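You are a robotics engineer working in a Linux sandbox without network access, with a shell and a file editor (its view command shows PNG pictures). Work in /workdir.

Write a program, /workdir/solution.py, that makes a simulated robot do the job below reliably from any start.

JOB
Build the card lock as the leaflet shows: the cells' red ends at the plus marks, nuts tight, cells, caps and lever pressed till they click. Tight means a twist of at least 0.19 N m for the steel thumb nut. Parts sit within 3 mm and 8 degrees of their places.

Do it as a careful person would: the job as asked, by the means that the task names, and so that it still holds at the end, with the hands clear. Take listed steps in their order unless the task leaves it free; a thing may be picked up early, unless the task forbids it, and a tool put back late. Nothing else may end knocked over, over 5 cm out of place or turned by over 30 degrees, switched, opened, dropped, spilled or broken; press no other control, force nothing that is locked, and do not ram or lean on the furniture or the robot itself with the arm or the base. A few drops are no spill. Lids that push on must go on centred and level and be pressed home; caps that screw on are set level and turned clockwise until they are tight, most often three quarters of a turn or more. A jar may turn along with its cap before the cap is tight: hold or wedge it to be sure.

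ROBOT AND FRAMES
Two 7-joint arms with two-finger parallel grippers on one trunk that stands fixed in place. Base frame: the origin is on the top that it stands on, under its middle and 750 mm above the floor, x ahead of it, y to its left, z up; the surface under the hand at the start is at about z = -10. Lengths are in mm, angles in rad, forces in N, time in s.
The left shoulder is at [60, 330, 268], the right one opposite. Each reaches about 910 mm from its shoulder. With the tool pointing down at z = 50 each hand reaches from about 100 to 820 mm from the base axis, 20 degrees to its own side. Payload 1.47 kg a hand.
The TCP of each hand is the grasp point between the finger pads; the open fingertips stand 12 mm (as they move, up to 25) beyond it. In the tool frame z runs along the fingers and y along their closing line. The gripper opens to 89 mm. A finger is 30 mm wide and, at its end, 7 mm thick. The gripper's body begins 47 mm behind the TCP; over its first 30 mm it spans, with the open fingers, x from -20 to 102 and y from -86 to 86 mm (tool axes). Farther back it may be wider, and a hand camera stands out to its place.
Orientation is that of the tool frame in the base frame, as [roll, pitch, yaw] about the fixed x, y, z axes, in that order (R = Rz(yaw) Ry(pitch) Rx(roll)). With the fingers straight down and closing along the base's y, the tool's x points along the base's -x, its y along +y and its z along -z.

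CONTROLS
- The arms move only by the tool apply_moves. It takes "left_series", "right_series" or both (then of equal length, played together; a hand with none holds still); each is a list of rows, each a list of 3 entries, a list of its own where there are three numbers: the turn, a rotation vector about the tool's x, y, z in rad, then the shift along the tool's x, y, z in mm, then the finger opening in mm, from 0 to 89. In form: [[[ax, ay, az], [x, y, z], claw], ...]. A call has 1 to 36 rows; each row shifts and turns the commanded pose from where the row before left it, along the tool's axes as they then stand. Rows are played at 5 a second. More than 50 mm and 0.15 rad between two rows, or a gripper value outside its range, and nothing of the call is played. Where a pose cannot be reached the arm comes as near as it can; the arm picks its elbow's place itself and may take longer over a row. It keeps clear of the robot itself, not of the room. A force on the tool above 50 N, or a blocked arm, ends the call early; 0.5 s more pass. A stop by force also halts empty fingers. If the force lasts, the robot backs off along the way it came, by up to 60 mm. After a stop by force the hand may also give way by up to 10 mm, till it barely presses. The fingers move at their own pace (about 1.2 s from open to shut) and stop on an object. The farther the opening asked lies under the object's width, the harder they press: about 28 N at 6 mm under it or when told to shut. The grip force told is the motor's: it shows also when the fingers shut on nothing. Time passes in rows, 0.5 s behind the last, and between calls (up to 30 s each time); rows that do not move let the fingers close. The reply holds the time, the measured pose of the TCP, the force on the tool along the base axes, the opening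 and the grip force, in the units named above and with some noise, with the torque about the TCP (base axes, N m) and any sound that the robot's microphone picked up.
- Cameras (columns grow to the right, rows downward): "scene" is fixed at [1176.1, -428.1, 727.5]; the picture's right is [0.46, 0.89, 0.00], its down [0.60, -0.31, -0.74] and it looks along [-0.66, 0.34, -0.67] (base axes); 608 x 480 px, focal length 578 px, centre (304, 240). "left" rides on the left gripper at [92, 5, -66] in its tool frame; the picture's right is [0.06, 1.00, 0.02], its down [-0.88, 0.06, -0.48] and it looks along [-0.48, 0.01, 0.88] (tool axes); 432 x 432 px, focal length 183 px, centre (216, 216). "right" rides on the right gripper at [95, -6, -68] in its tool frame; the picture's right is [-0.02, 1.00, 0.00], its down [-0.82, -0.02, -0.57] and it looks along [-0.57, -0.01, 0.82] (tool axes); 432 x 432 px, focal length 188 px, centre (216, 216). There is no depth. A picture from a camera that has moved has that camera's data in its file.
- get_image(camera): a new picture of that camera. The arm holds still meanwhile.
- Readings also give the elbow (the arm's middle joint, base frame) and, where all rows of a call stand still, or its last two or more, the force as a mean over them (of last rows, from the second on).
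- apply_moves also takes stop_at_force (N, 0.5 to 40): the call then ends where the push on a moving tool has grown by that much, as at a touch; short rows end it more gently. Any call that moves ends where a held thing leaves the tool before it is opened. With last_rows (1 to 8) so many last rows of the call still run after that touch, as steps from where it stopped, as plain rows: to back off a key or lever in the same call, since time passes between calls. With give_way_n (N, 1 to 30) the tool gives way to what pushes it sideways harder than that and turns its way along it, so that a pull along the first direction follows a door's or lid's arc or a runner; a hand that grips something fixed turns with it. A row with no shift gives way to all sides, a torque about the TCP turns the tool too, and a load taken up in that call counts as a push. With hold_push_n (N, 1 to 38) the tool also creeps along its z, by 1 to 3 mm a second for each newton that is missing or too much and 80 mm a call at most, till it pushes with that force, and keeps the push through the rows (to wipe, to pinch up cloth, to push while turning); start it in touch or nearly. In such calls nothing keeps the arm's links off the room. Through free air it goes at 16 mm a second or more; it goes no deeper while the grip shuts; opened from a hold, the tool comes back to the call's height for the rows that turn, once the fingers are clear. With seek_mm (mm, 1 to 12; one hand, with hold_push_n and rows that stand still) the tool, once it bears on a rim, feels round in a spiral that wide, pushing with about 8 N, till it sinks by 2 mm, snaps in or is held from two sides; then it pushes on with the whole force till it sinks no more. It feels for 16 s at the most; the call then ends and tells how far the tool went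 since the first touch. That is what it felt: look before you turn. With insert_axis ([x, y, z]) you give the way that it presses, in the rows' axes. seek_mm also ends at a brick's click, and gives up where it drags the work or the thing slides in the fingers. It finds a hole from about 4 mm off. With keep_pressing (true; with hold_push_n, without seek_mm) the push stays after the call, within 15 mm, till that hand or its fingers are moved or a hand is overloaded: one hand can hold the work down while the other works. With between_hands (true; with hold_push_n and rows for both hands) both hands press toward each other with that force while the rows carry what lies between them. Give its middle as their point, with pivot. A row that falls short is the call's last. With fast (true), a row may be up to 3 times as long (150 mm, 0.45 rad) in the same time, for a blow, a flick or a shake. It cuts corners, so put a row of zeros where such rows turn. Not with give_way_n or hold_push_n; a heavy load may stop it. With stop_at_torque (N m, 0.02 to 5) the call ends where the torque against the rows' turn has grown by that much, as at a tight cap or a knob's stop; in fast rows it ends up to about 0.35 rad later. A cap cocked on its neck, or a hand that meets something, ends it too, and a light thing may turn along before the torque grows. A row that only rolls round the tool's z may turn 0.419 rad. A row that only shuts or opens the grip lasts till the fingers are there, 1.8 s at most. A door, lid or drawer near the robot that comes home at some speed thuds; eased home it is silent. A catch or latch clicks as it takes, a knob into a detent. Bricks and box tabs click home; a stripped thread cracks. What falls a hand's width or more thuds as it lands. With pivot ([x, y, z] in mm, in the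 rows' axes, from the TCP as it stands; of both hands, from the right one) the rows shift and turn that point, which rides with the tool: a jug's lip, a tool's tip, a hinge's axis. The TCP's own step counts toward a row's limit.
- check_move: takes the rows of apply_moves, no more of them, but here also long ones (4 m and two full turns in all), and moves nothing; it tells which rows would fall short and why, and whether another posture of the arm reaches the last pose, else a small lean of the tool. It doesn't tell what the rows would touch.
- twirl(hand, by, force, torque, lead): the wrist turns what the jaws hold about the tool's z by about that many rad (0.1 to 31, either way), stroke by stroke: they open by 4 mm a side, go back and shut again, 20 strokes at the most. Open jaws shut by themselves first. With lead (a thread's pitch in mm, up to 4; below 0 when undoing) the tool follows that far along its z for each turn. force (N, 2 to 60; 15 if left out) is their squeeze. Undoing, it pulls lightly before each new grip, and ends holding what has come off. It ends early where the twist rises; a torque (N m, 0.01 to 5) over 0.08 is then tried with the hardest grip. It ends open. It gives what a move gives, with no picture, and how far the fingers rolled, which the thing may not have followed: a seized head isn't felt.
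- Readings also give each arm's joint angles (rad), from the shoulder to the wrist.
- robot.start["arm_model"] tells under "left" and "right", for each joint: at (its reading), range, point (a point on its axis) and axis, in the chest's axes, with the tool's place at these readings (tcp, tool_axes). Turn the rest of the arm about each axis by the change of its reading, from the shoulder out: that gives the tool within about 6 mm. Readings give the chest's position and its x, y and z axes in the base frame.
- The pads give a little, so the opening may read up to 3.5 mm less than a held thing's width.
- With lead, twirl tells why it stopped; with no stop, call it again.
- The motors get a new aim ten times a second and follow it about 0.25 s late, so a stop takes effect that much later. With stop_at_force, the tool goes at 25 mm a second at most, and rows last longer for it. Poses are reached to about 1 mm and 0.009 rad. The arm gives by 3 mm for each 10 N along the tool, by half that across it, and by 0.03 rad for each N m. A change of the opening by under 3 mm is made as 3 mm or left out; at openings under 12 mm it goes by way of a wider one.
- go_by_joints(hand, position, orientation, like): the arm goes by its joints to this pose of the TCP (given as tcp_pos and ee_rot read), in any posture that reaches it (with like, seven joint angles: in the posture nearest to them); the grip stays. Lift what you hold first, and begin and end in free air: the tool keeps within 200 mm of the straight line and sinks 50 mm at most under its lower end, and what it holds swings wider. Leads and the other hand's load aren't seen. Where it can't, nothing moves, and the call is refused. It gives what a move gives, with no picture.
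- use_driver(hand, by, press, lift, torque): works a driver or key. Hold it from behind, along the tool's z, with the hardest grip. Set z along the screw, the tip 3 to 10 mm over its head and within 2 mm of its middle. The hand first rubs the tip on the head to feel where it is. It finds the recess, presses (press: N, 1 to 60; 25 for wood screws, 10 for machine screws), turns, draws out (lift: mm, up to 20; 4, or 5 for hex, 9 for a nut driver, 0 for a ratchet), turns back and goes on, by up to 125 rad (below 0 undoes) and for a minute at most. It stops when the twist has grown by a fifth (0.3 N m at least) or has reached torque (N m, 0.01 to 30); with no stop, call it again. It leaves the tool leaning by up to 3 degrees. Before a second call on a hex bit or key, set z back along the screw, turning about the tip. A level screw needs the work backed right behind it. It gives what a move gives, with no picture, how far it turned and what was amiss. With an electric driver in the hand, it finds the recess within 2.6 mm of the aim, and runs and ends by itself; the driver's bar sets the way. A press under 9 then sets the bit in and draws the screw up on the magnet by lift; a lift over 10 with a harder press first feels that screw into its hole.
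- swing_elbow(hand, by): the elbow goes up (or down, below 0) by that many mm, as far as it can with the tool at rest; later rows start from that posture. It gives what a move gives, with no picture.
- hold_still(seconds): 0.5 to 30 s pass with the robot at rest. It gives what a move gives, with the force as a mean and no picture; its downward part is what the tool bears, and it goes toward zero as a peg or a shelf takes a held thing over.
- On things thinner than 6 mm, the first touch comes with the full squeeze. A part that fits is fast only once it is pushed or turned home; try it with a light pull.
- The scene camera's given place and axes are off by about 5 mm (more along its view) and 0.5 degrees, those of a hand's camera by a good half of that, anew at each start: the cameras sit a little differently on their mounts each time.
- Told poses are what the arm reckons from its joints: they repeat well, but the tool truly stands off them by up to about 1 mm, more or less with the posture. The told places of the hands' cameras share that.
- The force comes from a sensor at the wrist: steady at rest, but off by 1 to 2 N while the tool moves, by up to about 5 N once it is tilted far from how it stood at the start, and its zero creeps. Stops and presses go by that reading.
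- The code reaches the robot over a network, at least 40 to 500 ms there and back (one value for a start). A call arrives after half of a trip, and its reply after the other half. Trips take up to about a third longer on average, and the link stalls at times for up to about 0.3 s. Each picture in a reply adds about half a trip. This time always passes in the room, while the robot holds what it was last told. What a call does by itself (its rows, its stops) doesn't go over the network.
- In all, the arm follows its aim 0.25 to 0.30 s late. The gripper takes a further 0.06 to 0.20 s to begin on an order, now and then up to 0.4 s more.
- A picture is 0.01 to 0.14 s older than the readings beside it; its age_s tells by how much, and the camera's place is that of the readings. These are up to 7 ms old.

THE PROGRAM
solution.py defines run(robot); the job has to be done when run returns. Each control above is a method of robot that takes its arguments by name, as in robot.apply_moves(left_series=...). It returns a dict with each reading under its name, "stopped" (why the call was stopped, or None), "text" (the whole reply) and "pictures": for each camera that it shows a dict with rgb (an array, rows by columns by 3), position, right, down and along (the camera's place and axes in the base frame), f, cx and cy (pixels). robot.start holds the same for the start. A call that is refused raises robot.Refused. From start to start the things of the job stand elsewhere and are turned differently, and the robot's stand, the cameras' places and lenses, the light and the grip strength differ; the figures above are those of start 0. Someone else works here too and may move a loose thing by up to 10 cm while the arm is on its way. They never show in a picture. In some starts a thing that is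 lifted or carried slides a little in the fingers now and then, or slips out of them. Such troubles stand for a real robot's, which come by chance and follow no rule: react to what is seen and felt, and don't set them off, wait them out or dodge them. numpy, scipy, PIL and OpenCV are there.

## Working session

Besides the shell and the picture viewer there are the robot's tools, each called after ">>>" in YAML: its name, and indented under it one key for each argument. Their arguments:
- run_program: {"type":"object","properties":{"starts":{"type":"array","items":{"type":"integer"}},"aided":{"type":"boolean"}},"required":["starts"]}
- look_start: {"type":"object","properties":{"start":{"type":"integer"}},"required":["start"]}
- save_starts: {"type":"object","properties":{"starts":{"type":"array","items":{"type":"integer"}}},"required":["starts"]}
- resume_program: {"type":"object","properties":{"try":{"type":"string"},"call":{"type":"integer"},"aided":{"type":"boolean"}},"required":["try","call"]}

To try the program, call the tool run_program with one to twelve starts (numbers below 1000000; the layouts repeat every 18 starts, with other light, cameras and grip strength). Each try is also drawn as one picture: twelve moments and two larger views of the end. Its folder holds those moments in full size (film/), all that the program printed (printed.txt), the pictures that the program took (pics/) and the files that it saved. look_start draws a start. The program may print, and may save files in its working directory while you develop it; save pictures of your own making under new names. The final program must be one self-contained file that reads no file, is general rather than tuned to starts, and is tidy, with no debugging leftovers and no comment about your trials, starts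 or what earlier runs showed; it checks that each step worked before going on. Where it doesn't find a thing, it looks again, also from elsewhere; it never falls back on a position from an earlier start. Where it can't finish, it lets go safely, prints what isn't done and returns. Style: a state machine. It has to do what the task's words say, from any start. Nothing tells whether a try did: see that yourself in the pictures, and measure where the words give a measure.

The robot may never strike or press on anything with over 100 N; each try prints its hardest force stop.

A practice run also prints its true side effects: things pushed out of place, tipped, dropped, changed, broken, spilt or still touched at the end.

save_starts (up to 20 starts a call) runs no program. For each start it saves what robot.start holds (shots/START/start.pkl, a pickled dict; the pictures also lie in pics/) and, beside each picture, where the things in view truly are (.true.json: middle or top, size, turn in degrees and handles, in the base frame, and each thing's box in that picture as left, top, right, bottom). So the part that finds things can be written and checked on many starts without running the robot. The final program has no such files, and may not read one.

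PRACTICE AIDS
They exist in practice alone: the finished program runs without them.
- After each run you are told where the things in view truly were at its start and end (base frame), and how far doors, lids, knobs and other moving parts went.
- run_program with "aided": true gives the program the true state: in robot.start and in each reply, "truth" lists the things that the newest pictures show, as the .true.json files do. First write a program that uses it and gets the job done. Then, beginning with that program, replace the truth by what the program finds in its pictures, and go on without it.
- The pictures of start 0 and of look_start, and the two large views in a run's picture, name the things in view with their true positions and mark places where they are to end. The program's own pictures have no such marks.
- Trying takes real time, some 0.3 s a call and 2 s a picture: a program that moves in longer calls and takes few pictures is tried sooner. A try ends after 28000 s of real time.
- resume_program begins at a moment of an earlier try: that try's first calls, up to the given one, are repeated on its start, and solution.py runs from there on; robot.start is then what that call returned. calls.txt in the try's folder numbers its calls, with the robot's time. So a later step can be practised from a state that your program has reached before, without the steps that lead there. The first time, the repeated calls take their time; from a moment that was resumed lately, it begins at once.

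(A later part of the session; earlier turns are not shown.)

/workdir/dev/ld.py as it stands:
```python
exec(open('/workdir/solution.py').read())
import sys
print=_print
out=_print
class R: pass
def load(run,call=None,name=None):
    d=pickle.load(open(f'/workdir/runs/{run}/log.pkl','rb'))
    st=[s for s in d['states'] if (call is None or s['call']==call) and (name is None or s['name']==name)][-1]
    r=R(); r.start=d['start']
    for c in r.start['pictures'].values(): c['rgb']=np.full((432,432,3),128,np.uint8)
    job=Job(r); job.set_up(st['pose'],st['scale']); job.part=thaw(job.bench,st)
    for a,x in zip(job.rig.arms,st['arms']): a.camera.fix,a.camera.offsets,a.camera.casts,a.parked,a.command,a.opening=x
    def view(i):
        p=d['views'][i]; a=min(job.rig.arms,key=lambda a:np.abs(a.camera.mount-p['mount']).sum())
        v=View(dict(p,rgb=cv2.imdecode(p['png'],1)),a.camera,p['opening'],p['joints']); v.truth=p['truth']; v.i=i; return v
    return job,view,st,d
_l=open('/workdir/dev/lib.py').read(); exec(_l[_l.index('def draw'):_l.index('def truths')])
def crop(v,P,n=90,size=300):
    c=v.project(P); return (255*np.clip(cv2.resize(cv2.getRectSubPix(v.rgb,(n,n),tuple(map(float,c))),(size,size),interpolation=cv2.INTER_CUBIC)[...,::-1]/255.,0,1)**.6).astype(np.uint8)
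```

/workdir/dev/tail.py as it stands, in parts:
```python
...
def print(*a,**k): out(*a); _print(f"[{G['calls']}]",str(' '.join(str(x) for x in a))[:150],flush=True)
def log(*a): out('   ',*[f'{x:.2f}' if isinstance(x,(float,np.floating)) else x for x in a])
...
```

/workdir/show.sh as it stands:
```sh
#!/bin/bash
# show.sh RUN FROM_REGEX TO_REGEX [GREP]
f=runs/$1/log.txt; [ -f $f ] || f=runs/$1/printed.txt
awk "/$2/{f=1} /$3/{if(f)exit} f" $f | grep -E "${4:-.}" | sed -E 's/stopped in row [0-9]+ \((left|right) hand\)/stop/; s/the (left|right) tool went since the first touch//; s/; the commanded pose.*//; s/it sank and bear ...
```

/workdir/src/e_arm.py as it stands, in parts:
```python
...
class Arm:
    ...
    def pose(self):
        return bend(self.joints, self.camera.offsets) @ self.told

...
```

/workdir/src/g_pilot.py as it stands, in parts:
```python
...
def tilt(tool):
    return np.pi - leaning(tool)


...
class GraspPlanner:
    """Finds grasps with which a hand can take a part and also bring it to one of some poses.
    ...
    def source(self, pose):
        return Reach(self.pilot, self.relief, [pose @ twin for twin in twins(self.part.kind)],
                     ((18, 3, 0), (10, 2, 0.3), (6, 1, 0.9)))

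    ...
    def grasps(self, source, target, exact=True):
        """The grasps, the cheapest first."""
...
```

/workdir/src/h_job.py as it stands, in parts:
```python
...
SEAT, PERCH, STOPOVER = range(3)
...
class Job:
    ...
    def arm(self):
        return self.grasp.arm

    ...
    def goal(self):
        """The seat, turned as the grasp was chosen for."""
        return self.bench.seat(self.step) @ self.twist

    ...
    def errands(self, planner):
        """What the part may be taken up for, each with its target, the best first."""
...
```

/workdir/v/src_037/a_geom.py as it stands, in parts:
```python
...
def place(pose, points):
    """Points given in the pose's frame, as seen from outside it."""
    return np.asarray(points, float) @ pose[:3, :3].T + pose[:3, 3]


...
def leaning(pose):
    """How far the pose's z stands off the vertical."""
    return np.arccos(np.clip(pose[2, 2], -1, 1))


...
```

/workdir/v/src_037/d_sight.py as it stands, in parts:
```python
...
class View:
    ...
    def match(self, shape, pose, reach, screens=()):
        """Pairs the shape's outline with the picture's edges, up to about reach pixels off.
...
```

>>> run_program:
  starts: [72,81,69,90,126,135,139,130]
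  aided: true

```text
start 72: the program ran to its end; ended at 2105 s after 1035 calls; force stops 0; side effects: none; picture: runs/046_start72/film.png
truly, at the start (base frame, mm): spring cassette middle [290.0, -158.0, 10.0], turned 70.0 degrees; square spindle middle [859.0, 107.0, 28.0], turned -176.0 degrees; clutch motor middle [502.0, 132.0, 13.0], turned 29.0 degrees; reader circuit middle [829.0, 37.0, 10.0], turned 35.0 degrees; bronze lock cover middle [618.0, -135.0, 17.0], turned 155.0 degrees; lock cell middle [268.0, 76.0, 9.0], turned 11.0 degrees; lock cell middle [337.0, 106.0, 9.0], turned 180.0 degrees; lock cell middle [274.0, 43.0, 9.0], turned -177.0 degrees; lock cell middle [357.0, 47.0, 9.0], turned -177.0 degrees; steel thumb nut middle [306.0, -28.0, 10.0], turned -69.0 degrees; steel thumb nut middle [363.0, -18.0, 10.0], turned -21.0 degrees; round reader cap middle [632.0, 140.0, 9.0], turned 72.0 degrees; green signal lens middle [384.0, -151.0, 9.0], turned -6.0 degrees; door lever middle [862.0, -80.0, 13.0], turned -55.0 degrees; card lock leaflet middle [581.0, 300.0, 120.0], turned 3.0 degrees; lock chassis middle [568.0, 45.0, 40.0], turned 3.0 degrees
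truly, at the end (base frame, mm): bronze lock cover middle [570.0, 46.0, 46.0], turned 3.0 degrees; steel thumb nut middle [697.0, 52.0, 68.0], turned 135.0 degrees; steel thumb nut middle [441.0, 38.0, 68.0], turned 33.0 degrees; round reader cap middle [589.0, 47.0, 65.0], turned 31.0 degrees; green signal lens middle [550.0, 44.0, 65.0], turned 5.0 degrees; door lever middle [669.0, 4.0, 84.0], turned 2.0 degrees
[1035] The lock is built.
[1035] END left 0 t 2105.2 MB 430

start 81: the program ran to its end; ended at 2905 s after 1402 calls; force stops 0; side effects: none; picture: runs/046_start81/film.png
truly, at the start (base frame, mm): spring cassette middle [500.0, -23.0, 17.0], turned 72.0 degrees; square spindle middle [434.0, -229.0, 34.0], turned -69.0 degrees; clutch motor middle [315.0, 19.0, 19.0], turned 41.0 degrees; reader circuit middle [359.0, -268.0, 17.0], turned -120.0 degrees; bronze lock cover middle [205.0, 184.0, 23.0], turned 81.0 degrees; lock cell middle [489.0, 323.0, 16.0], turned 85.0 degrees; lock cell middle [483.0, 230.0, 16.0], turned -99.0 degrees; lock cell middle [417.0, 347.0, 16.0], turned 81.0 degrees; lock cell middle [410.0, 259.0, 16.0], turned 84.0 degrees; steel thumb nut middle [343.0, 333.0, 16.0], turned -141.0 degrees; steel thumb nut middle [344.0, 250.0, 16.0], turned 138.0 degrees; round reader cap middle [300.0, 404.0, 7.0], turned -170.0 degrees; green signal lens middle [163.0, 22.0, 4.0], turned -142.0 degrees; door lever middle [152.0, -189.0, 14.0], turned -158.0 degrees; lock chassis middle [394.0, 41.0, 46.0], turned -95.0 degrees; card lock board middle [351.0, 45.0, 16.0], turned -95.0 degrees
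truly, at the end (base frame, mm): bronze lock cover middle [393.0, 41.0, 52.0], turned -96.0 degrees; steel thumb nut middle [406.0, 166.0, 74.0], turned 149.0 degrees; steel thumb nut middle [381.0, -84.0, 74.0], turned -142.0 degrees; round reader cap middle [391.0, 22.0, 71.0], turned 95.0 degrees; green signal lens middle [395.0, 60.0, 71.0], turned 6.0 degrees; door lever middle [337.0, -49.0, 89.0], turned -96.0 degrees
[887] Setback: the right hand did not arrive: stopped in row 2 (right hand): the held thing left the tool; the commanded pose is now the measured one.
[1063] Setback: the lens does not go into its seat.
[1402] The lock is built.
[1402] END left 0 t 2905.2 MB 498

start 69: the program ran to its end; ended at 2611 s after 1146 calls; force stops 0; side effects: none; picture: runs/046_start69/film.png
truly, at the start (base frame, mm): spring cassette middle [501.0, -33.0, 13.0], turned 50.0 degrees; square spindle middle [415.0, -248.0, 33.0], turned 137.0 degrees; clutch motor middle [406.0, -181.0, 19.0], turned 160.0 degrees; reader circuit middle [342.0, -299.0, 12.0], turned -77.0 degrees; bronze lock cover middle [172.0, 103.0, 20.0], turned 71.0 degrees; lock cell middle [467.0, 328.0, 15.0], turned -85.0 degrees; lock cell middle [465.0, 254.0, 15.0], turned -94.0 degrees; lock cell middle [413.0, 305.0, 15.0], turned 89.0 degrees; lock cell middle [407.0, 242.0, 15.0], turned 87.0 degrees; steel thumb nut middle [390.0, 407.0, 4.0], turned 24.0 degrees; steel thumb nut middle [362.0, 226.0, 16.0], turned -159.0 degrees; round reader cap middle [259.0, 327.0, 15.0], turned -22.0 degrees; green signal lens middle [219.0, 354.0, 15.0], turned 106.0 degrees; door lever middle [231.0, -181.0, 18.0], turned 20.0 degrees; card lock leaflet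 middle [646.0, 85.0, 123.0], turned -93.0 degrees; lock chassis middle [384.0, 44.0, 44.0], turned -93.0 degrees
truly, at the end (base frame, mm): bronze lock cover middle [384.0, 42.0, 50.0], turned -92.0 degrees; steel thumb nut middle [379.0, -79.0, 71.0], turned 47.0 degrees; steel thumb nut middle [388.0, 164.0, 71.0], turned -118.0 degrees; round reader cap middle [383.0, 24.0, 68.0], turned 89.0 degrees; green signal lens middle [385.0, 61.0, 68.0], turned -162.0 degrees; door lever middle [336.0, -49.0, 86.0], turned -92.0 degrees
[291] Setback: the right hand did not arrive: stopped in row 2 (right hand): the held thing left the tool; the commanded pose is now the measured one.
[321] Setback: the cell has left the hand.
[631] Setback: the left hand did not arrive: stopped in row 18 (left hand): the held thing left the tool; the commanded pose is now the measured one.
[1146] The lock is built.
[1146] END left 0 t 2610.4 MB 427

start 90: the program ran to its end; ended at 2025 s after 1047 calls; force stops 0; side effects: none; picture: runs/046_start90/film.png
truly, at the start (base frame, mm): spring cassette middle [290.0, -158.0, 10.0], turned 70.0 degrees; square spindle middle [859.0, 107.0, 28.0], turned -176.0 degrees; clutch motor middle [502.0, 132.0, 13.0], turned 29.0 degrees; reader circuit middle [829.0, 37.0, 10.0], turned 35.0 degrees; bronze lock cover middle [618.0, -135.0, 17.0], turned 155.0 degrees; lock cell middle [268.0, 76.0, 9.0], turned 11.0 degrees; lock cell middle [337.0, 106.0, 9.0], turned 180.0 degrees; lock cell middle [274.0, 43.0, 9.0], turned -177.0 degrees; lock cell middle [357.0, 47.0, 9.0], turned -177.0 degrees; steel thumb nut middle [306.0, -28.0, 10.0], turned -69.0 degrees; steel thumb nut middle [363.0, -18.0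, 10.0], turned -21.0 degrees; round reader cap middle [632.0, 140.0, 9.0], turned 72.0 degrees; green signal lens middle [385.0, -150.0, 9.0], turned -6.0 degrees; door lever middle [862.0, -80.0, 13.0], turned -55.0 degrees; card lock leaflet middle [581.0, 300.0, 120.0], turned 3.0 degrees; lock chassis middle [568.0, 45.0, 40.0], turned 3.0 degrees
truly, at the end (base frame, mm): bronze lock cover middle [569.0, 46.0, 46.0], turned 3.0 degrees; steel thumb nut middle [697.0, 53.0, 68.0], turned -95.0 degrees; steel thumb nut middle [441.0, 39.0, 68.0], turned 11.0 degrees; round reader cap middle [589.0, 47.0, 65.0], turned 120.0 degrees; green signal lens middle [550.0, 45.0, 65.0], turned 93.0 degrees; door lever middle [670.0, 5.0, 84.0], turned 3.0 degrees
[1047] The lock is built.
[1047] END left 0 t 2024.7 MB 513

start 126: the program ran to its end; ended at 2140 s after 1083 calls; force stops 0; side effects: none; picture: runs/046_start126/film.png
truly, at the start (base frame, mm): spring cassette middle [290.0, -158.0, 10.0], turned 70.0 degrees; square spindle middle [859.0, 107.0, 28.0], turned -176.0 degrees; clutch motor middle [502.0, 132.0, 13.0], turned 29.0 degrees; reader circuit middle [829.0, 37.0, 10.0], turned 35.0 degrees; bronze lock cover middle [618.0, -135.0, 17.0], turned 155.0 degrees; lock cell middle [268.0, 76.0, 9.0], turned 11.0 degrees; lock cell middle [337.0, 106.0, 9.0], turned 180.0 degrees; lock cell middle [274.0, 43.0, 9.0], turned -177.0 degrees; lock cell middle [357.0, 47.0, 9.0], turned -177.0 degrees; steel thumb nut middle [306.0, -28.0, 10.0], turned -69.0 degrees; steel thumb nut middle [363.0, -18.0, 10.0], turned -21.0 degrees; round reader cap middle [632.0, 140.0, 9.0], turned 72.0 degrees; green signal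 lens middle [384.0, -151.0, 9.0], turned -6.0 degrees; door lever middle [862.0, -80.0, 13.0], turned -55.0 degrees; lock chassis middle [568.0, 45.0, 40.0], turned 3.0 degrees; card lock board middle [571.0, 1.0, 10.0], turned 3.0 degrees
truly, at the end (base frame, mm): bronze lock cover middle [569.0, 45.0, 46.0], turned 3.0 degrees; steel thumb nut middle [697.0, 53.0, 68.0], turned -118.0 degrees; steel thumb nut middle [440.0, 38.0, 68.0], turned 36.0 degrees; round reader cap middle [589.0, 46.0, 65.0], turned 104.0 degrees; green signal lens middle [550.0, 44.0, 65.0], turned 86.0 degrees; door lever middle [670.0, 4.0, 84.0], turned 4.0 degrees
[1083] The lock is built.
[1083] END left 0 t 2140.2 MB 469

start 135: the program ran to its end; ended at 2190 s after 1028 calls; force stops 0; side effects: none; picture: runs/046_start135/film.png
truly, at the start (base frame, mm): spring cassette middle [500.0, -23.0, 17.0], turned 72.0 degrees; square spindle middle [434.0, -229.0, 34.0], turned -69.0 degrees; clutch motor middle [315.0, 19.0, 19.0], turned 41.0 degrees; reader circuit middle [359.0, -268.0, 17.0], turned -120.0 degrees; bronze lock cover middle [205.0, 184.0, 23.0], turned 81.0 degrees; lock cell middle [489.0, 323.0, 16.0], turned 85.0 degrees; lock cell middle [483.0, 230.0, 16.0], turned -99.0 degrees; lock cell middle [417.0, 347.0, 16.0], turned 81.0 degrees; lock cell middle [410.0, 259.0, 16.0], turned 84.0 degrees; steel thumb nut middle [343.0, 333.0, 16.0], turned -141.0 degrees; steel thumb nut middle [344.0, 250.0, 16.0], turned 138.0 degrees; round reader cap middle [300.0, 404.0, 7.0], turned -170.0 degrees; green signal lens middle [163.0, 22.0, 4.0], turned -142.0 degrees; door lever middle [152.0, -189.0, 14.0], turned -158.0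 degrees; lock chassis middle [394.0, 41.0, 46.0], turned -95.0 degrees; card lock board middle [351.0, 45.0, 16.0], turned -95.0 degrees
truly, at the end (base frame, mm): bronze lock cover middle [395.0, 40.0, 52.0], turned -95.0 degrees; steel thumb nut middle [405.0, 166.0, 74.0], turned 146.0 degrees; steel thumb nut middle [384.0, -84.0, 74.0], turned 94.0 degrees; round reader cap middle [393.0, 21.0, 71.0], turned 97.0 degrees; green signal lens middle [396.0, 59.0, 71.0], turned 110.0 degrees; door lever middle [340.0, -52.0, 89.0], turned -94.0 degrees
[443] Setback: the cassette has left the hand.
[1028] The lock is built.
[1028] END left 0 t 2189.5 MB 469

start 139: the program ran to its end; ended at 2290 s after 1174 calls; force stops 0; side effects: none; picture: runs/046_start139/film.png
truly, at the start (base frame, mm): spring cassette middle [492.0, -235.0, 18.0], turned -3.0 degrees; square spindle middle [468.0, -311.0, 34.0], turned -28.0 degrees; clutch motor middle [489.0, -79.0, 20.0], turned 95.0 degrees; reader circuit middle [373.0, -357.0, 13.0], turned -135.0 degrees; bronze lock cover middle [188.0, -163.0, 19.0], turned -93.0 degrees; lock cell middle [485.0, 259.0, 17.0], turned 79.0 degrees; lock cell middle [452.0, 195.0, 17.0], turned -87.0 degrees; lock cell middle [395.0, 249.0, 17.0], turned 97.0 degrees; lock cell middle [413.0, 188.0, 17.0], turned -84.0 degrees; steel thumb nut middle [359.0, 325.0, 10.0], turned 39.0 degrees; steel thumb nut middle [363.0, 204.0, 17.0], turned 30.0 degrees; round reader cap middle [296.0, 347.0, 6.0], turned 57.0 degrees; green signal lens middle [283.0, 149.0, 17.0], turned 114.0 degrees; door lever middle [288.0, -269.0, 20.0], turned 154.0 degrees; lock chassis middle [408.0, -11.0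, 46.0], turned -88.0 degrees; card lock board middle [366.0, -13.0, 17.0], turned -88.0 degrees
truly, at the end (base frame, mm): bronze lock cover middle [409.0, -12.0, 52.0], turned -88.0 degrees; steel thumb nut middle [412.0, -132.0, 73.0], turned -73.0 degrees; steel thumb nut middle [403.0, 111.0, 73.0], turned 108.0 degrees; round reader cap middle [409.0, -30.0, 70.0], turned 173.0 degrees; green signal lens middle [408.0, 7.0, 70.0], turned 170.0 degrees; door lever middle [368.0, -106.0, 87.0], turned -88.0 degrees
[752] Setback: the nut is not where it was seen.
[1174] The lock is built.
[1174] END left 0 t 2289.7 MB 468

start 130: the program ran to its end; ended at 2245 s after 1066 calls; force stops 0; side effects: none; picture: runs/046_start130/film.png
truly, at the start (base frame, mm): spring cassette middle [431.0, -81.0, 16.0], turned 93.0 degrees; square spindle middle [415.0, -212.0, 33.0], turned -101.0 degrees; clutch motor middle [448.0, 61.0, 19.0], turned -32.0 degrees; reader circuit middle [338.0, -270.0, 12.0], turned -22.0 degrees; bronze lock cover middle [221.0, 32.0, 23.0], turned 93.0 degrees; lock cell middle [439.0, 346.0, 15.0], turned 88.0 degrees; lock cell middle [418.0, 266.0, 15.0], turned -108.0 degrees; lock cell middle [367.0, 343.0, 15.0], turned 92.0 degrees; lock cell middle [381.0, 268.0, 15.0], turned 88.0 degrees; steel thumb nut middle [340.0, 405.0, 7.0], turned 81.0 degrees; steel thumb nut middle [322.0, 271.0, 16.0], turned 89.0 degrees; round reader cap middle [198.0, 370.0, 15.0], turned 127.0 degrees; green signal lens middle [113.0, 207.0, 4.0], turned -166.0 degrees; door lever middle [140.0, -218.0, 14.0], turned -136.0 degrees; lock chassis middle [363.0, 69.0, 45.0], turned -92.0 degrees; card lock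 leaflet middle [611.0, 50.0, 127.0], turned -93.0 degrees
truly, at the end (base frame, mm): bronze lock cover middle [362.0, 70.0, 51.0], turned -91.0 degrees; steel thumb nut middle [359.0, -52.0, 72.0], turned -40.0 degrees; steel thumb nut middle [366.0, 191.0, 72.0], turned -72.0 degrees; round reader cap middle [362.0, 51.0, 68.0], turned 170.0 degrees; green signal lens middle [363.0, 88.0, 68.0], turned 151.0 degrees; door lever middle [315.0, -22.0, 86.0], turned -92.0 degrees
[130] Setback: the right hand did not arrive: stopped in row 2 (right hand): the held thing left the tool; the commanded pose is now the measured one.
[443] Setback: the right hand did not arrive: stopped in row 3 (right hand): the held thing left the tool; the commanded pose is now the measured one.
[645] Setback: the right hand did not arrive: stopped in row 2 (right hand): the held thing left the tool; the commanded pose is now the measured one.
[1066] The lock is built.
[1066] END left 0 t 2244.5 MB 519
```

```bash
cd /workdir; ./show.sh 046_start81 'choose_grasp lens' 'locate lever' | cut -c1-170 | head -120
```

```text
[870 t1936 cpu201 v144] choose_grasp lens
 grasp 0 right 0.82 tilt 0.01/0.00 [0. 0. 5.1] 15 18 8
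[879 t1958 cpu202 v144] pick lens
 pregrasp [-0.08 0.14 -0.01] <m0.52 e0.51 p0.90 s1.00>
 left 0.80 width -0.26 28.2 [-0.6 3. -0.4]
 hold v145 [0.34 0.38] [-0.1 -0. -0.1] [0. -0. 0.] [-0.6 0. 0.5] [0.7 -0. 0.5] err [0.7 0. -0.7]
[885 t1967 cpu202 v146] carry lens
 TRUE-SLIDE 887 apply_moves [0.1 0.9 24.7] -> [-12.2 -0.7 71.6] 0.00
Setback: the right hand did not arrive: stop: the held thing left the tool
[887 t1969 cpu202 v146] recover lens
[889 t1972 cpu202 v146] locate lens
 course blocked [0 1 2 3 4] 13
 course blocked [1 2 3] 13
 TRUE-MOVE 896 apply_moves lens [176. 17. 4. 180.] -> [132. 91. 4. 180.]
 course blocked [6 7 8 9 10] 22
 course blocked [6 7 8 9 10] 22
 close 14 lens [176.1 16.5 4.2] z [-0. -0.01 1.] <m0.09 e0.20 p0.33 s0.99> err [44.1 -74.5 0.2] tilt 180 yaw 70.0
 close 36 lens [132.2 90.5 4.1] z [-0. 0. 1.] <m0.31 e0.33 p0.65 s0.96> err [0.2 -0.5 0.1] tilt 180 yaw 70.0
[902 t2000 cpu205 v149] locate lens
 SHORT 903 (row 18: the arm would meet the robot's body; short by 9.0 mm and 0.07 rad; another posture of the arm reaches the last pose)
 course blocked [17 18 19 20 21 22] 37
 close 61 lens [132.5 91.1 3.7] z [0. 0. 1.] <m0.56 e0.55 p0.92 s1.00> err [0.5 0.1 -0.3] tilt 180 yaw 70.0
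[920 t2037 cpu207 v152] judge lens
[920 t2037 cpu207 v152] choose_grasp lens
 grasp 2 right 1.16 tilt 0.01/0.01 [0. 0. 10.6] 15 18 8
 course blocked [6 7 8] 20
[930 t2063 cpu215 v152] pick lens
 pregrasp [-0.1 -0.13 -0.] <m0.47 e0.48 p0.88 s0.90>
 left -0.21 width -0.26 27.8 [-0.9 2.7 -0.1]
 hold v153 [0.43 0.47] [0. -0.1 0.] [-0. 0. -0.] [-0.3 -0.5 0.5] [0.8 1.4 -0.4] err [-0. -0.3 0.4]
[936 t2073 cpu215 v154] set_down lens
 hold v154 [0.51 0.51] [-0. 0.1 -0.] [-0. 0. -0.] [-0.4 0.3 0.4] [0.2 0.3 -0.1] err [0.3 -0.5 0.4]
[943 t2087 cpu215 v155] locate lens
 close 61 lens [285.6 5.7 15.1] z [0.01 -0.01 1.] <m0.56 e0.55 p0.99 s1.00> err [-0.4 0.7 -0.9] tilt 180 yaw -27.0
[956 t2102 cpu216 v158] judge lens
[956 t2102 cpu216 v158] choose_grasp lens
 grasp 2 right 1.19 tilt 0.01/0.01 [0. 0. 10.6] 15 18 8
[960 t2117 cpu226 v158] pick lens
 pregrasp [0.06 -0.33 0.02] <m0.45 e0.45 p0.96 s0.91>
 left -0.45 width -0.26 27.8 [-1.1 2.7 0.1]
 hold v159 [0.37 0.38] [-0.1 0. -0.1] [0. -0. 0.] [-0.4 -0.6 0.1] [-0.1 1.1 0.] err [-0.2 0.1 0.8]
[966 t2127 cpu226 v160] set_down lens
 hold v160 [0.49 0.51] [-0. 0. -0.1] [0. 0.1 0.] [-0.2 0.1 0.] [0.6 -1.3 -0.9] err [-0.1 0.2 0.4]
[973 t2139 cpu226 v161] locate lens
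 close 57 lens [286.2 5.1 15.7] z [-0. 0.01 1.] <m0.52 e0.51 p0.99 s1.00> err [0.2 0.1 -0.3] tilt 180 yaw -43.0
[984 t2161 cpu228 v164] judge lens
[984 t2161 cpu228 v164] choose_grasp lens
 grasp 0 right 0.91 tilt 0.01/0.00 [0. 0. 5.1] 15 18 8
[988 t2165 cpu228 v164] pick lens
 pregrasp [-0.34 -0.06 -0.02] <m0.51 e0.50 p0.97 s1.00>
 left -0.35 width -0.26 27.7 [-0.7 2.2 0.]
 hold v165 [0.32 0.38] [0.3 -0.3 0.3] [-0. -0.1 0.] [-0.2 -0.5 1.5] [-0.7 1.2 0.5] err [0.9 0.3 0.5]
[994 t2175 cpu228 v166] carry lens
 hold v166 [0.06 0.17] [-0.3 0.2 -0.3] [0. 0.1 -0.] [-0.8 -0.1 1.6] [-0.5 1. 0.4] err [0.4 -0.1 -0.1]
 track 0 [-0.29 -0.17] -0.02 0.40
[998 t2179 cpu229 v167] insert lens
 hold v167 [0.28 0.3] [0.4 0.1 0.4] [-0. -0.1 0.] [0.7 0.3 0.3] [0.6 -1.6 -0.1] err [0.4 0.5 0.5]
 track 0 [0.28 0.29] -0.01 0.44
 land [0.61 5.97 -0.01] -> [1.02 5.6 2.59] [0.16 -0.03 0.23] [-1.7 1.9 2.5]
 land [0. 0. 0.] -> [0.51 0.8 2.59] [0.16 0.02 -0.28] [-0.9 2.6 1.6]
 land [-0.3 -0.6 0.36] -> [0. 0. 2.49] [0.16 0.02 0.18] [-1.4 2.1 2.1]
 hold v168 [0.28 0.28] [-0. 0. -0.] [0. -0.1 -0.] [-0. -0.4 0.3] [-0.4 -0.7 -0.4] err [0.7 -0.4 0.3]
 land [-0.8 -1. 0.23] -> [-0.1 -0.43 2.73] [0.09 0.06 0.18] [-1.3 2.2 2.2]
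 land [-1.28 -0.14 0.35] -> [-0.8 0.07 2.43] [0.09 0.06 0.18] [-1.2 1.7 2.3]
 land [0.49 -0.82 0.54] -> [-0.17 0.01 2.53] [-0.02 0.19 0.69] [-1.1 1.9 1.9]
 land [0.99 -1.01 0.04] -> [0.83 -0.49 2.23] [-0.02 0.19 0.18] [-1.3 2. 1.8]
 land [-0.67 -1.5 -0.16] -> [-0.56 -1.1 2.23] [-0.23 -0.2 -0.34] [-1.8 1.5 2.2]
 land [-0.69 0.57 0.28] -> [-0.57 1.11 2.53] [-0.4 -0.19 0.18] [-1.4 2.2 2.]
 hold v169 [0.27 0.3] [-0.1 -0.1 -0.1] [0. 0.1 0.] [-0.4 -0.6 0.6] [-0.1 0.3 0.3] err [0.8 -0.1 -0.]
 land [-1.56 -0.82 -0.] -> [-1.4 -0.3 2.54] [-0.3 -0.07 0.18] [-1.5 1.6 2.]
 land [1.12 0.02 0.11] -> [1.26 -0.11 2.54] [-0.31 -0.18 0.18] [-1.5 1.5 1.7]
 land [0.2 -1.65 -0.2] -> [0.48 -0.86 2.55] [0.36 0.16 -0.28] [-1.1 2.2 1.9]
 land [1.02 0.47 -0.09] -> [1.68 0.57 2.35] [0.03 -0.22 -0.34] [-1.5 1.7 2.2]
 land [-1.76 0.45 0.06] -> [-1.93 1.07 2.45] [0.03 -0.22 0.18] [-1. 2.3 1.9]
 land [0.5 0.75 -0.24] -> [0.61 1.12 2.45] [-0.07 -0.09 -0.34] [-0.9 2.3 1.5]
 hold v170 [0.25 0.24] [-0.2 0.1 -0.2] [0. -0. -0.] [-0.5 -0.2 0.7] [-0.2 0.6 0.9] err [0.8 0.1 -0.2]
 land [-0.34 1.53 -0.4] -> [0.01 2.24 2.31] [-0.08 -0.09 -0.34] [-1.1 1.9 1.8]
 land [-0.12 -2.27 0.13] -> [0.25 -1.96 2.61] [-0.07 0.04 0.18] [-1.4 2.2 1.6]
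 land [-1.28 0.33 -0.19] -> [-1.13 0.51 2.61] [-0.13 -0.01 -0.28] [-0.8 2. 2.]
 land [-1.74 -1.51 0.61] -> [-1.19 -1.48 2.5] [-0.12 0.1 0.69] [-1. 2.3 1.7]
 land [1.06 -1.35 0.11] -> [1.27 -1.24 2.31] [0.16 0. 0.18] [-1.4 2. 1.9]
 land [-1.15 1.55 -0.5] -> [-1.01 1.96 2.51] [0.15 -0.04 -0.34] [-1. 2.2 1.8]
 hold v171 [0.26 0.31] [0. 0. -0.] [0. 0. 0.] [0.1 0.3 0.] [1.1 1. -0.6] err [0.7 -0.2 -0.1]
 land [1.08 1.17 -0.29] -> [1.39 1.59 2.41] [0.16 -0.04 -0.34] [-1.5 2.2 2.2]
 land [-1.96 -1.1 0.16] -> [-1.97 -0.77 2.31] [0.06 0.08 0.18] [-1.6 1.6 1.9]
 TRUE-MOVE 1052 apply_moves lever [152. -189. 14. 90.] -> [155. -188. 14. 90.]
 land [0.44 0.22 0.09] -> [0.73 0.03 2.41] [0.06 0.08 0.18] [-1.3 2. 1.8]
 land [-0.53 1.08 0.1] -> [-0.27 1.33 2.41] [0.06 0.08 0.18] [-1.2 1.8 1.8]
 land [1.72 -0.7 0.33] -> [1.43 -0.11 2.51] [0.18 0.07 0.18] [-1.3 2.1 1.8]
 land [-0.32 -1.57 0.27] -> [0.13 -1.17 2.61] [0.06 0.08 0.18] [-1.5 1.9 1.7]
 hold v172 [0.34 0.38] [-0. -0.1 0.] [-0. -0. 0.] [-0.2 0.1 0.] [1. -0.3 0.4] err [0.7 0.2 0.4]
 land [-2.28 -0.19 -0.47] -> [-1.83 0.01 2.3] [0.05 0.07 -0.28] [-1.4 1.6 2.]
 land [-0.84 -2.59 0.11] -> [-0.43 -2.49 2.3] [0.05 0.07 0.18] [-1.1 2.4 1.7]
Setback: the lens does not go into its seat.
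[1063 t2298 cpu230 v173] recover lens
[1063 t2298 cpu230 v173] put_aside lens
 hold v173 [0.37 0.37] [-0.1 0. -0.] [-0. -0.1 0.] [-0.2 -0.5 0.1] [-0.5 -1. 0.7] err [0.8 0.8 0.3]
[1072 t2314 cpu230 v174] survey lens
 track 0 [-0.22 -0.08] -0.00 0.55
[1153 t2402 cpu233 v197] take_stock lens
 found lens [286.2 5.5 14.7] z [-0.01 0. 1.] <m0.51 e0.53 p0.99 s0.86> err [0.2 0.5 -1.3] tilt 180 yaw 21.0
 found lever [155.2 -188.5 13.8] z [-0.36 0.93 0.01] <m0.46 e0.47 p0.93 s0.91> err [0.2 -0.5 -0.2] tilt 90 yaw -158.0
[1153 t2402 cpu234 v197] search_further lens
[1153 t2402 cpu243 v197] locate lens
 close 65 lens [286.5 5.5 15.6] z [-0. -0.01 1.] <m0.58 e0.57 p0.99 s0.99> err [0.5 0.5 -0.4] tilt 180 yaw 21.0
[1164 t2426 cpu245 v200] judge lens
[1164 t2426 cpu245 v200] choose_grasp lens
 grasp 2 right 8.78 tilt 0.31/1.08 [5.06 0. 7.7] 15 6 8
[1173 t2452 cpu255 v200] pick lens
 pregrasp [-0. 0. 0.] <m0.47 e0.47 p0.94 s0.98>
 left -0.55 width -0.26 28.4 [-1.3 3. 0.1]
 hold v201 [0.29 0.28] [0.1 -0. 0.2] [0. -0. -0.] [0. -0. 0.5] [0.3 0.4 -0.6] err [0.5 0. 0.4]
[1179 t2461 cpu255 v202] set_down lens
 hold v202 [0.3 0.35] [-0.1 -0. -0.1] [0. 0. -0.] [-1.8 -0.3 1.9] [0. 0.8 0.3] err [0.1 -0.3 -0.1]
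 TRUE-SLIDE 1185 apply_moves [-5.1 0.9 25.2] -> [-4.4 -1.1 37.3] 24.10
[1186 t2477 cpu256 v203] locate lens
 close 60 lens [287.8 -5.3 15.6] z [-0. -0. 1.] <m0.53 e0.53 p0.99 s0.99> err [-0.2 0.7 -0.4] tilt 180 yaw -158.0
[1201 t2508 cpu257 v206] judge lens
[1201 t2508 cpu257 v206] choose_grasp lens
 grasp 2 right 6.89 tilt 0.93/0.45 [5.69 0. 0.12] 15 6 8
```

```bash
cd /workdir && python - <<'E'
import glob,re,collections
for pat in ('044','046'):
    H=collections.defaultdict(list)
    for f in sorted(glob.glob(f'runs/{pat}*/log.txt')):
        cur=None
        for l in open(f):
            m=re.match(r'\[\d+ .*\] (\w+) (\w+)',l)
            if m:
                cur=None
                if m[1]=='insert': H[m[2]].append(0); cur=m[2]
            elif cur and l.strip().startswith('land'): H[cur][-1]+=1
    print(pat); [print('  ',k,v) for k,v in H.items()]
E
grep -c brushed runs/046*/log.txt; grep -c tuck runs/046*/log.txt; grep -h refused runs/046*/log.txt | sort | uniq -c
```

```text
044
   cell [2, 1, 1, 1, 1, 1, 1, 1, 1, 1, 1, 2, 1, 1, 1, 2, 1, 1, 1, 1, 1, 1, 1, 1, 3, 2, 1, 1, 1, 1, 1, 1]
   circuit [9, 1, 2, 1, 1, 1, 1, 1]
   motor [2, 2, 1, 2, 6, 1, 1, 1]
   cassette [1, 1, 1, 28, 2, 1, 28, 1, 1, 5]
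   spindle [1, 1, 1, 1, 1, 1, 1, 1]
   cover [1, 1, 1, 1, 1, 1, 1, 1]
   nut [1, 1, 1, 2, 1, 1, 6, 2, 1, 5, 2, 2, 3, 9, 5, 2]
   cap [2, 2, 2, 2, 2, 2, 2, 2]
   lens [2, 2, 2, 2, 2, 2, 2, 2]
   lever [1, 1, 1, 3, 1, 1, 1, 1]
046
   cell [1, 1, 1, 1, 1, 1, 1, 2, 1, 1, 1, 1, 1, 1, 5, 3, 1, 1, 1, 1, 1, 1, 1, 1, 1, 1, 1, 1, 1, 1, 1, 1]
   circuit [1, 1, 1, 2, 1, 1, 1, 1]
   motor [7, 0, 1, 1, 1, 1, 1, 1]
   cassette [3, 1, 2, 1, 1, 2, 2, 1]
   spindle [1, 1, 1, 1, 1, 1, 1, 1]
   cover [1, 1, 1, 1, 1, 1, 1, 1]
   nut [1, 1, 2, 1, 1, 1, 1, 1, 2, 1, 1, 5, 1, 1, 1, 1]
   cap [2, 2, 2, 2, 2, 2, 2, 2]
   lens [2, 2, 2, 2, 2, 2, 29, 2, 2]
   lever [1, 1, 1, 1, 2, 1, 1, 1]
runs/046_start126/log.txt:1
runs/046_start130/log.txt:0
runs/046_start135/log.txt:0
runs/046_start139/log.txt:3
runs/046_start69/log.txt:1
runs/046_start72/log.txt:1
runs/046_start81/log.txt:0
runs/046_start90/log.txt:0
runs/046_start126/log.txt:3
runs/046_start130/log.txt:0
runs/046_start135/log.txt:0
runs/046_start139/log.txt:0
runs/046_start69/log.txt:0
runs/046_start72/log.txt:3
runs/046_start81/log.txt:0
runs/046_start90/log.txt:2
```

```bash
cd /workdir && ./show.sh 046_start81 'choose_grasp lens' 'locate lever' '^\[|grasp |close' | grep -v pregrasp | cut -c1-150 | tail -62;  ./show.sh 046_start81 'locate lens' 'locate lever' '^\[' | wc -l
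```

```text
 close 14 lens [176.1 16.5 4.2] z [-0. -0.01 1.] <m0.09 e0.20 p0.33 s0.99> err [44.1 -74.5 0.2] tilt 180 yaw 70.0
 close 36 lens [132.2 90.5 4.1] z [-0. 0. 1.] <m0.31 e0.33 p0.65 s0.96> err [0.2 -0.5 0.1] tilt 180 yaw 70.0
[902 t2000 cpu205 v149] locate lens
 close 61 lens [132.5 91.1 3.7] z [0. 0. 1.] <m0.56 e0.55 p0.92 s1.00> err [0.5 0.1 -0.3] tilt 180 yaw 70.0
[920 t2037 cpu207 v152] judge lens
[920 t2037 cpu207 v152] choose_grasp lens
 grasp 2 right 1.16 tilt 0.01/0.01 [0. 0. 10.6] 15 18 8
[930 t2063 cpu215 v152] pick lens
[936 t2073 cpu215 v154] set_down lens
[943 t2087 cpu215 v155] locate lens
 close 61 lens [285.6 5.7 15.1] z [0.01 -0.01 1.] <m0.56 e0.55 p0.99 s1.00> err [-0.4 0.7 -0.9] tilt 180 yaw -27.0
[956 t2102 cpu216 v158] judge lens
[956 t2102 cpu216 v158] choose_grasp lens
 grasp 2 right 1.19 tilt 0.01/0.01 [0. 0. 10.6] 15 18 8
[960 t2117 cpu226 v158] pick lens
[966 t2127 cpu226 v160] set_down lens
[973 t2139 cpu226 v161] locate lens
 close 57 lens [286.2 5.1 15.7] z [-0. 0.01 1.] <m0.52 e0.51 p0.99 s1.00> err [0.2 0.1 -0.3] tilt 180 yaw -43.0
[984 t2161 cpu228 v164] judge lens
[984 t2161 cpu228 v164] choose_grasp lens
 grasp 0 right 0.91 tilt 0.01/0.00 [0. 0. 5.1] 15 18 8
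[988 t2165 cpu228 v164] pick lens
[994 t2175 cpu228 v166] carry lens
[998 t2179 cpu229 v167] insert lens
[1063 t2298 cpu230 v173] recover lens
[1063 t2298 cpu230 v173] put_aside lens
[1072 t2314 cpu230 v174] survey lens
[1153 t2402 cpu233 v197] take_stock lens
[1153 t2402 cpu234 v197] search_further lens
[1153 t2402 cpu243 v197] locate lens
 close 65 lens [286.5 5.5 15.6] z [-0. -0.01 1.] <m0.58 e0.57 p0.99 s0.99> err [0.5 0.5 -0.4] tilt 180 yaw 21.0
[1164 t2426 cpu245 v200] judge lens
[1164 t2426 cpu245 v200] choose_grasp lens
 grasp 2 right 8.78 tilt 0.31/1.08 [5.06 0. 7.7] 15 6 8
[1173 t2452 cpu255 v200] pick lens
[1179 t2461 cpu255 v202] set_down lens
[1186 t2477 cpu256 v203] locate lens
 close 60 lens [287.8 -5.3 15.6] z [-0. -0. 1.] <m0.53 e0.53 p0.99 s0.99> err [-0.2 0.7 -0.4] tilt 180 yaw -158.0
[1201 t2508 cpu257 v206] judge lens
[1201 t2508 cpu257 v206] choose_grasp lens
 grasp 2 right 6.89 tilt 0.93/0.45 [5.69 0. 0.12] 15 6 8
[1206 t2525 cpu267 v206] pick lens
[1212 t2534 cpu268 v208] set_down lens
[1220 t2552 cpu268 v209] locate lens
 close 40 lens [283.7 9.1 17.] z [0.01 -1. -0.01] <m0.33 e0.33 p0.99 s0.93> err [-0.3 0.1 -0.] tilt 90 yaw 2.0
[1233 t2566 cpu270 v212] judge lens
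[1233 t2566 cpu270 v212] choose_grasp lens
 grasp 2 left 5.08 tilt 0.79/0.39 [-5.66 0. 0.03] 15 18 8
[1244 t2598 cpu281 v212] pick lens
[1250 t2607 cpu281 v214] set_down lens
[1258 t2625 cpu281 v215] locate lens
 close 62 lens [284.6 8. 16.7] z [0.01 0.6 0.8] <m0.55 e0.56 p0.99 s0.91> err [-0.4 0. 0.7] tilt 34 yaw -171.0
[1269 t2640 cpu283 v218] judge lens
[1269 t2640 cpu283 v218] choose_grasp lens
 grasp 0 right 3.48 tilt 0.64/0.00 [5. 0. 7.6] 15 18 8
[1280 t2665 cpu285 v218] pick lens
[1286 t2674 cpu286 v220] carry lens
[1290 t2682 cpu286 v221] insert lens
[1296 t2693 cpu286 v222] release lens
[1298 t2696 cpu286 v222] fasten lens
[1298 t2696 cpu286 v222] press lens
[1306 t2710 cpu286 v222] inspect lens
53
```

```bash
cd /workdir && export OMP_NUM_THREADS=1 && cat > /tmp/t.py <<'E'
exec(open('/workdir/dev/ld.py').read())
import time
for call in (920,956,1164,1201):
    job,view,st,d=load('046_start81',call,'choose_grasp')
    part=job.part
    print(call,part.middle,part.pose[:3,2],'lowest',place(part.pose,part.shape.hull)[:,2].min(),'board',job.bench.pose[2,3])
    planner=GraspPlanner(job.pilot,part,1); source=planner.source(part.pose)
    for errand,target in job.errands(planner):
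        t=time.time()
        gs=list(itertools.islice(planner.grasps(source,target,exact=errand!=STOPOVER),12))
        print('  ',errand,f'tip {leaning(target.poses[0]):.2f}',target.poses[0][:3,3],len(gs),[(g.arm.side[0],round(g.cost,1),round(tilt(g.start@g.tool),2),round(tilt(g.goal@g.tool),2)) for g in gs[:4]],f'{time.time()-t:.0f}s')
E
python /tmp/t.py; grep -n -A22 "^def hand_boxes" src/*.py; grep -n -A8 "^def fingertip" src/*.py
```

```text
920 [132.35  91.02   3.93] [-0.01 -0.   -1.  ] lowest -2.82291548830103 board 8.987877551314238
   0 tip 0.00 [394.46  60.71  63.72] 0 [] 0s
   2 tip 0.00 [285.93   5.33  10.99] 0 [] 0s
   2 tip 0.40 [285.93   2.71  15.37] 0 [] 0s
   2 tip 0.80 [285.93   0.51  17.29] 0 [] 0s
   2 tip 1.15 [285.93  -0.8   19.71] 0 [] 0s
   2 tip 1.57 [285.93  -1.39  21.67] 0 [] 5s
   2 tip 1.75 [285.93  -1.28  23.5 ] 0 [] 1s
   2 tip 3.14 [285.95   5.37  24.47] 12 [('r', np.float64(1.2), np.float64(0.01), np.float64(0.01)), ('r', np.float64(1.3), np.float64(0.01), np.float64(0.01)), ('r', np.float64(1.7), np.float64(0.01), np.float64(0.01)), ('r', np.float64(1.8), np.float64(0.01), np.float64(0.01))] 1s
   2 tip 3.14 [285.97   5.33  24.47] 12 [('r', np.float64(1.2), np.float64(0.01), np.float64(0.01)), ('r', np.float64(1.3), np.float64(0.01), np.float64(0.01)), ('r', np.float64(1.7), np.float64(0.01), np.float64(0.01)), ('r', np.float64(1.8), np.float64(0.01), np.float64(0.01))] 2s
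956 [285.64   5.72  15.34] [-0.    0.01 -1.  ] lowest 8.576339453918548 board 8.987877551314238
   0 tip 0.00 [394.46  60.71  63.72] 0 [] 0s
   2 tip 0.00 [285.93   5.33  10.99] 0 [] 0s
   2 tip 0.40 [285.93   2.71  15.37] 0 [] 0s
   2 tip 0.80 [285.93   0.51  17.29] 0 [] 0s
   2 tip 1.15 [285.93  -0.8   19.71] 0 [] 1s
   2 tip 1.57 [285.93  -1.39  21.67] 0 [] 7s
   2 tip 1.75 [285.93  -1.28  23.5 ] 0 [] 2s
   2 tip 3.13 [285.98   5.34  24.48] 12 [('r', np.float64(1.2), np.float64(0.01), np.float64(0.01)), ('l', np.float64(1.2), np.float64(0.01), np.float64(0.01)), ('r', np.float64(1.4), np.float64(0.01), np.float64(0.01)), ('l', np.float64(1.4), np.float64(0.01), np.float64(0.01))] 1s
   2 tip 3.13 [285.96   5.29  24.48] 12 [('r', np.float64(1.2), np.float64(0.01), np.float64(0.01)), ('l', np.float64(1.2), np.float64(0.01), np.float64(0.01)), ('r', np.float64(1.4), np.float64(0.01), np.float64(0.01)), ('l', np.float64(1.4), np.float64(0.01), np.float64(0.01))] 1s
1164 [286.5    5.55  15.79] [ 0.    0.01 -1.  ] lowest 9.024034899473607 board 8.987877551314238
   0 tip 0.00 [394.53  60.94  63.73] 0 [] 0s
   2 tip 0.00 [285.93   5.33  10.99] 0 [] 0s
   2 tip 0.40 [285.93   2.71  15.37] 0 [] 0s
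   2 tip 0.80 [285.93   0.51  17.29] 0 [] 0s
   2 tip 1.15 [285.93  -0.8   19.71] 0 [] 1s
   2 tip 1.57 [285.93  -1.39  21.67] 0 [] 7s
   2 tip 1.75 [285.93  -1.28  23.5 ] 2 [('r', np.float64(7.8), np.float64(0.31), np.float64(1.08)), ('l', np.float64(8.3), np.float64(0.31), np.float64(1.08))] 1s
   2 tip 3.13 [285.96   5.28  24.48] 12 [('r', np.float64(1.2), np.float64(0.01), np.float64(0.01)), ('l', np.float64(1.2), np.float64(0.01), np.float64(0.01)), ('r', np.float64(1.4), np.float64(0.01), np.float64(0.01)), ('l', np.float64(1.4), np.float64(0.01), np.float64(0.01))] 1s
   2 tip 3.13 [285.91   5.28  24.48] 12 [('r', np.float64(1.2), np.float64(0.01), np.float64(0.01)), ('l', np.float64(1.2), np.float64(0.01), np.float64(0.01)), ('r', np.float64(1.4), np.float64(0.01), np.float64(0.01)), ('l', np.float64(1.4), np.float64(0.01), np.float64(0.01))] 1s
1201 [287.88  -5.23  15.88] [ 0.    0.01 -1.  ] lowest 9.108101590216508 board 8.987877551314238
   0 tip 0.00 [394.53  60.94  63.73] 0 [] 0s
   2 tip 0.00 [285.93   5.33  10.99] 0 [] 0s
   2 tip 0.40 [285.93   2.71  15.37] 0 [] 0s
   2 tip 0.80 [285.93   0.51  17.29] 0 [] 0s
   2 tip 1.15 [285.93  -0.8   19.71] 0 [] 1s
   2 tip 1.57 [285.93  -1.39  21.67] 0 [] 7s
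   2 tip 1.75 [285.93  -1.28  23.5 ] 4 [('r', np.float64(7.2), np.float64(0.93), np.float64(0.45)), ('l', np.float64(7.4), np.float64(0.32), np.float64(1.08)), ('r', np.float64(7.8), np.float64(0.31), np.float64(1.08)), ('l', np.float64(7.9), np.float64(0.93), np.float64(0.45))] 2s
   2 tip 3.13 [285.97   5.29  24.48] 12 [('r', np.float64(1.2), np.float64(0.01), np.float64(0.01)), ('l', np.float64(1.2), np.float64(0.01), np.float64(0.01)), ('r', np.float64(1.4), np.float64(0.01), np.float64(0.01)), ('l', np.float64(1.4), np.float64(0.01), np.float64(0.01))] 1s
   2 tip 3.13 [285.91   5.28  24.48] 12 [('r', np.float64(1.2), np.float64(0.01), np.float64(0.01)), ('l', np.float64(1.2), np.float64(0.01), np.float64(0.01)), ('r', np.float64(1.4), np.float64(0.01), np.float64(0.01)), ('l', np.float64(1.4), np.float64(0.01), np.float64(0.01))] 1s
src/d_sight.py:10:def hand_boxes(opening):
src/d_sight.py-11-    """The hand as boxes in the tool's frame, each by its lowest and its highest corner."""
src/d_sight.py-12-    finger = np.array([[(-15.3, 0, -45), (15.3, 7, 0)], [(-9, 7, -45), (9, 12.5, -13)],
src/d_sight.py-13-                       [(-16, 2, -57), (16, 26, -45)], [(-16, 4, -90), (16, 44, -57)]])
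src/d_sight.py-14-    finger += (0, opening / 2, fingertip(opening))
src/d_sight.py-15-    body = [[(-26, -56, -90), (33, 56, -44)], [(-39, -55, -190), (39, 55, -90)], [(-58, -22, -116), (-30, 22, -78)],
src/d_sight.py-16-            [(33, -15, -125), (75, 15, -80)], [(72, -23, -100), (115, 23, -58)], [(-50, -50, -300), (50, 50, -190)]]
src/d_sight.py-17-    return np.vstack([finger, np.sort(finger * (1, -1, 1), axis=1), body])
src/d_sight.py-18-
src/d_sight.py-19-
src/d_sight.py-20-def corners(low, high):
src/d_sight.py-21-    return np.array(list(itertools.product(*zip(low, high))))
src/d_sight.py-22-
src/d_sight.py-23-
src/d_sight.py-24-def told_pose(picture):
src/d_sight.py-25-    pose = frame(picture["right"], picture["down"], picture["along"], picture["position"])
src/d_sight.py-26-    return shift(pose[:3, 3]) @ turn(rotvec(pose))
src/d_sight.py-27-
src/d_sight.py-28-
src/d_sight.py-29-def slack(shifts, turns, axes=np.eye(3)):
src/d_sight.py-30-    """The covariance of a pose that may be off by so much along and about the given axes."""
src/d_sight.py-31-    both = np.kron(np.eye(2), axes[:3, :3])
src/d_sight.py-32-    return both @ np.diag(np.r_[np.broadcast_to(shifts, 3), np.broadcast_to(turns, 3)] ** 2) @ both.T
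src/d_sight.py:5:def fingertip(opening):
src/d_sight.py-6-    """How far the fingertips stand beyond the TCP: the fingers swing on 55 mm links."""
src/d_sight.py-7-    return np.sqrt(55.0 ** 2 - (opening / 2 - 9.0) ** 2) - 29.9
src/d_sight.py-8-
src/d_sight.py-9-
src/d_sight.py-10-def hand_boxes(opening):
src/d_sight.py-11-    """The hand as boxes in the tool's frame, each by its lowest and its highest corner."""
src/d_sight.py-12-    finger = np.array([[(-15.3, 0, -45), (15.3, 7, 0)], [(-9, 7, -45), (9, 12.5, -13)],
src/d_sight.py-13-                       [(-16, 2, -57), (16, 26, -45)], [(-16, 4, -90), (16, 44, -57)]])
```

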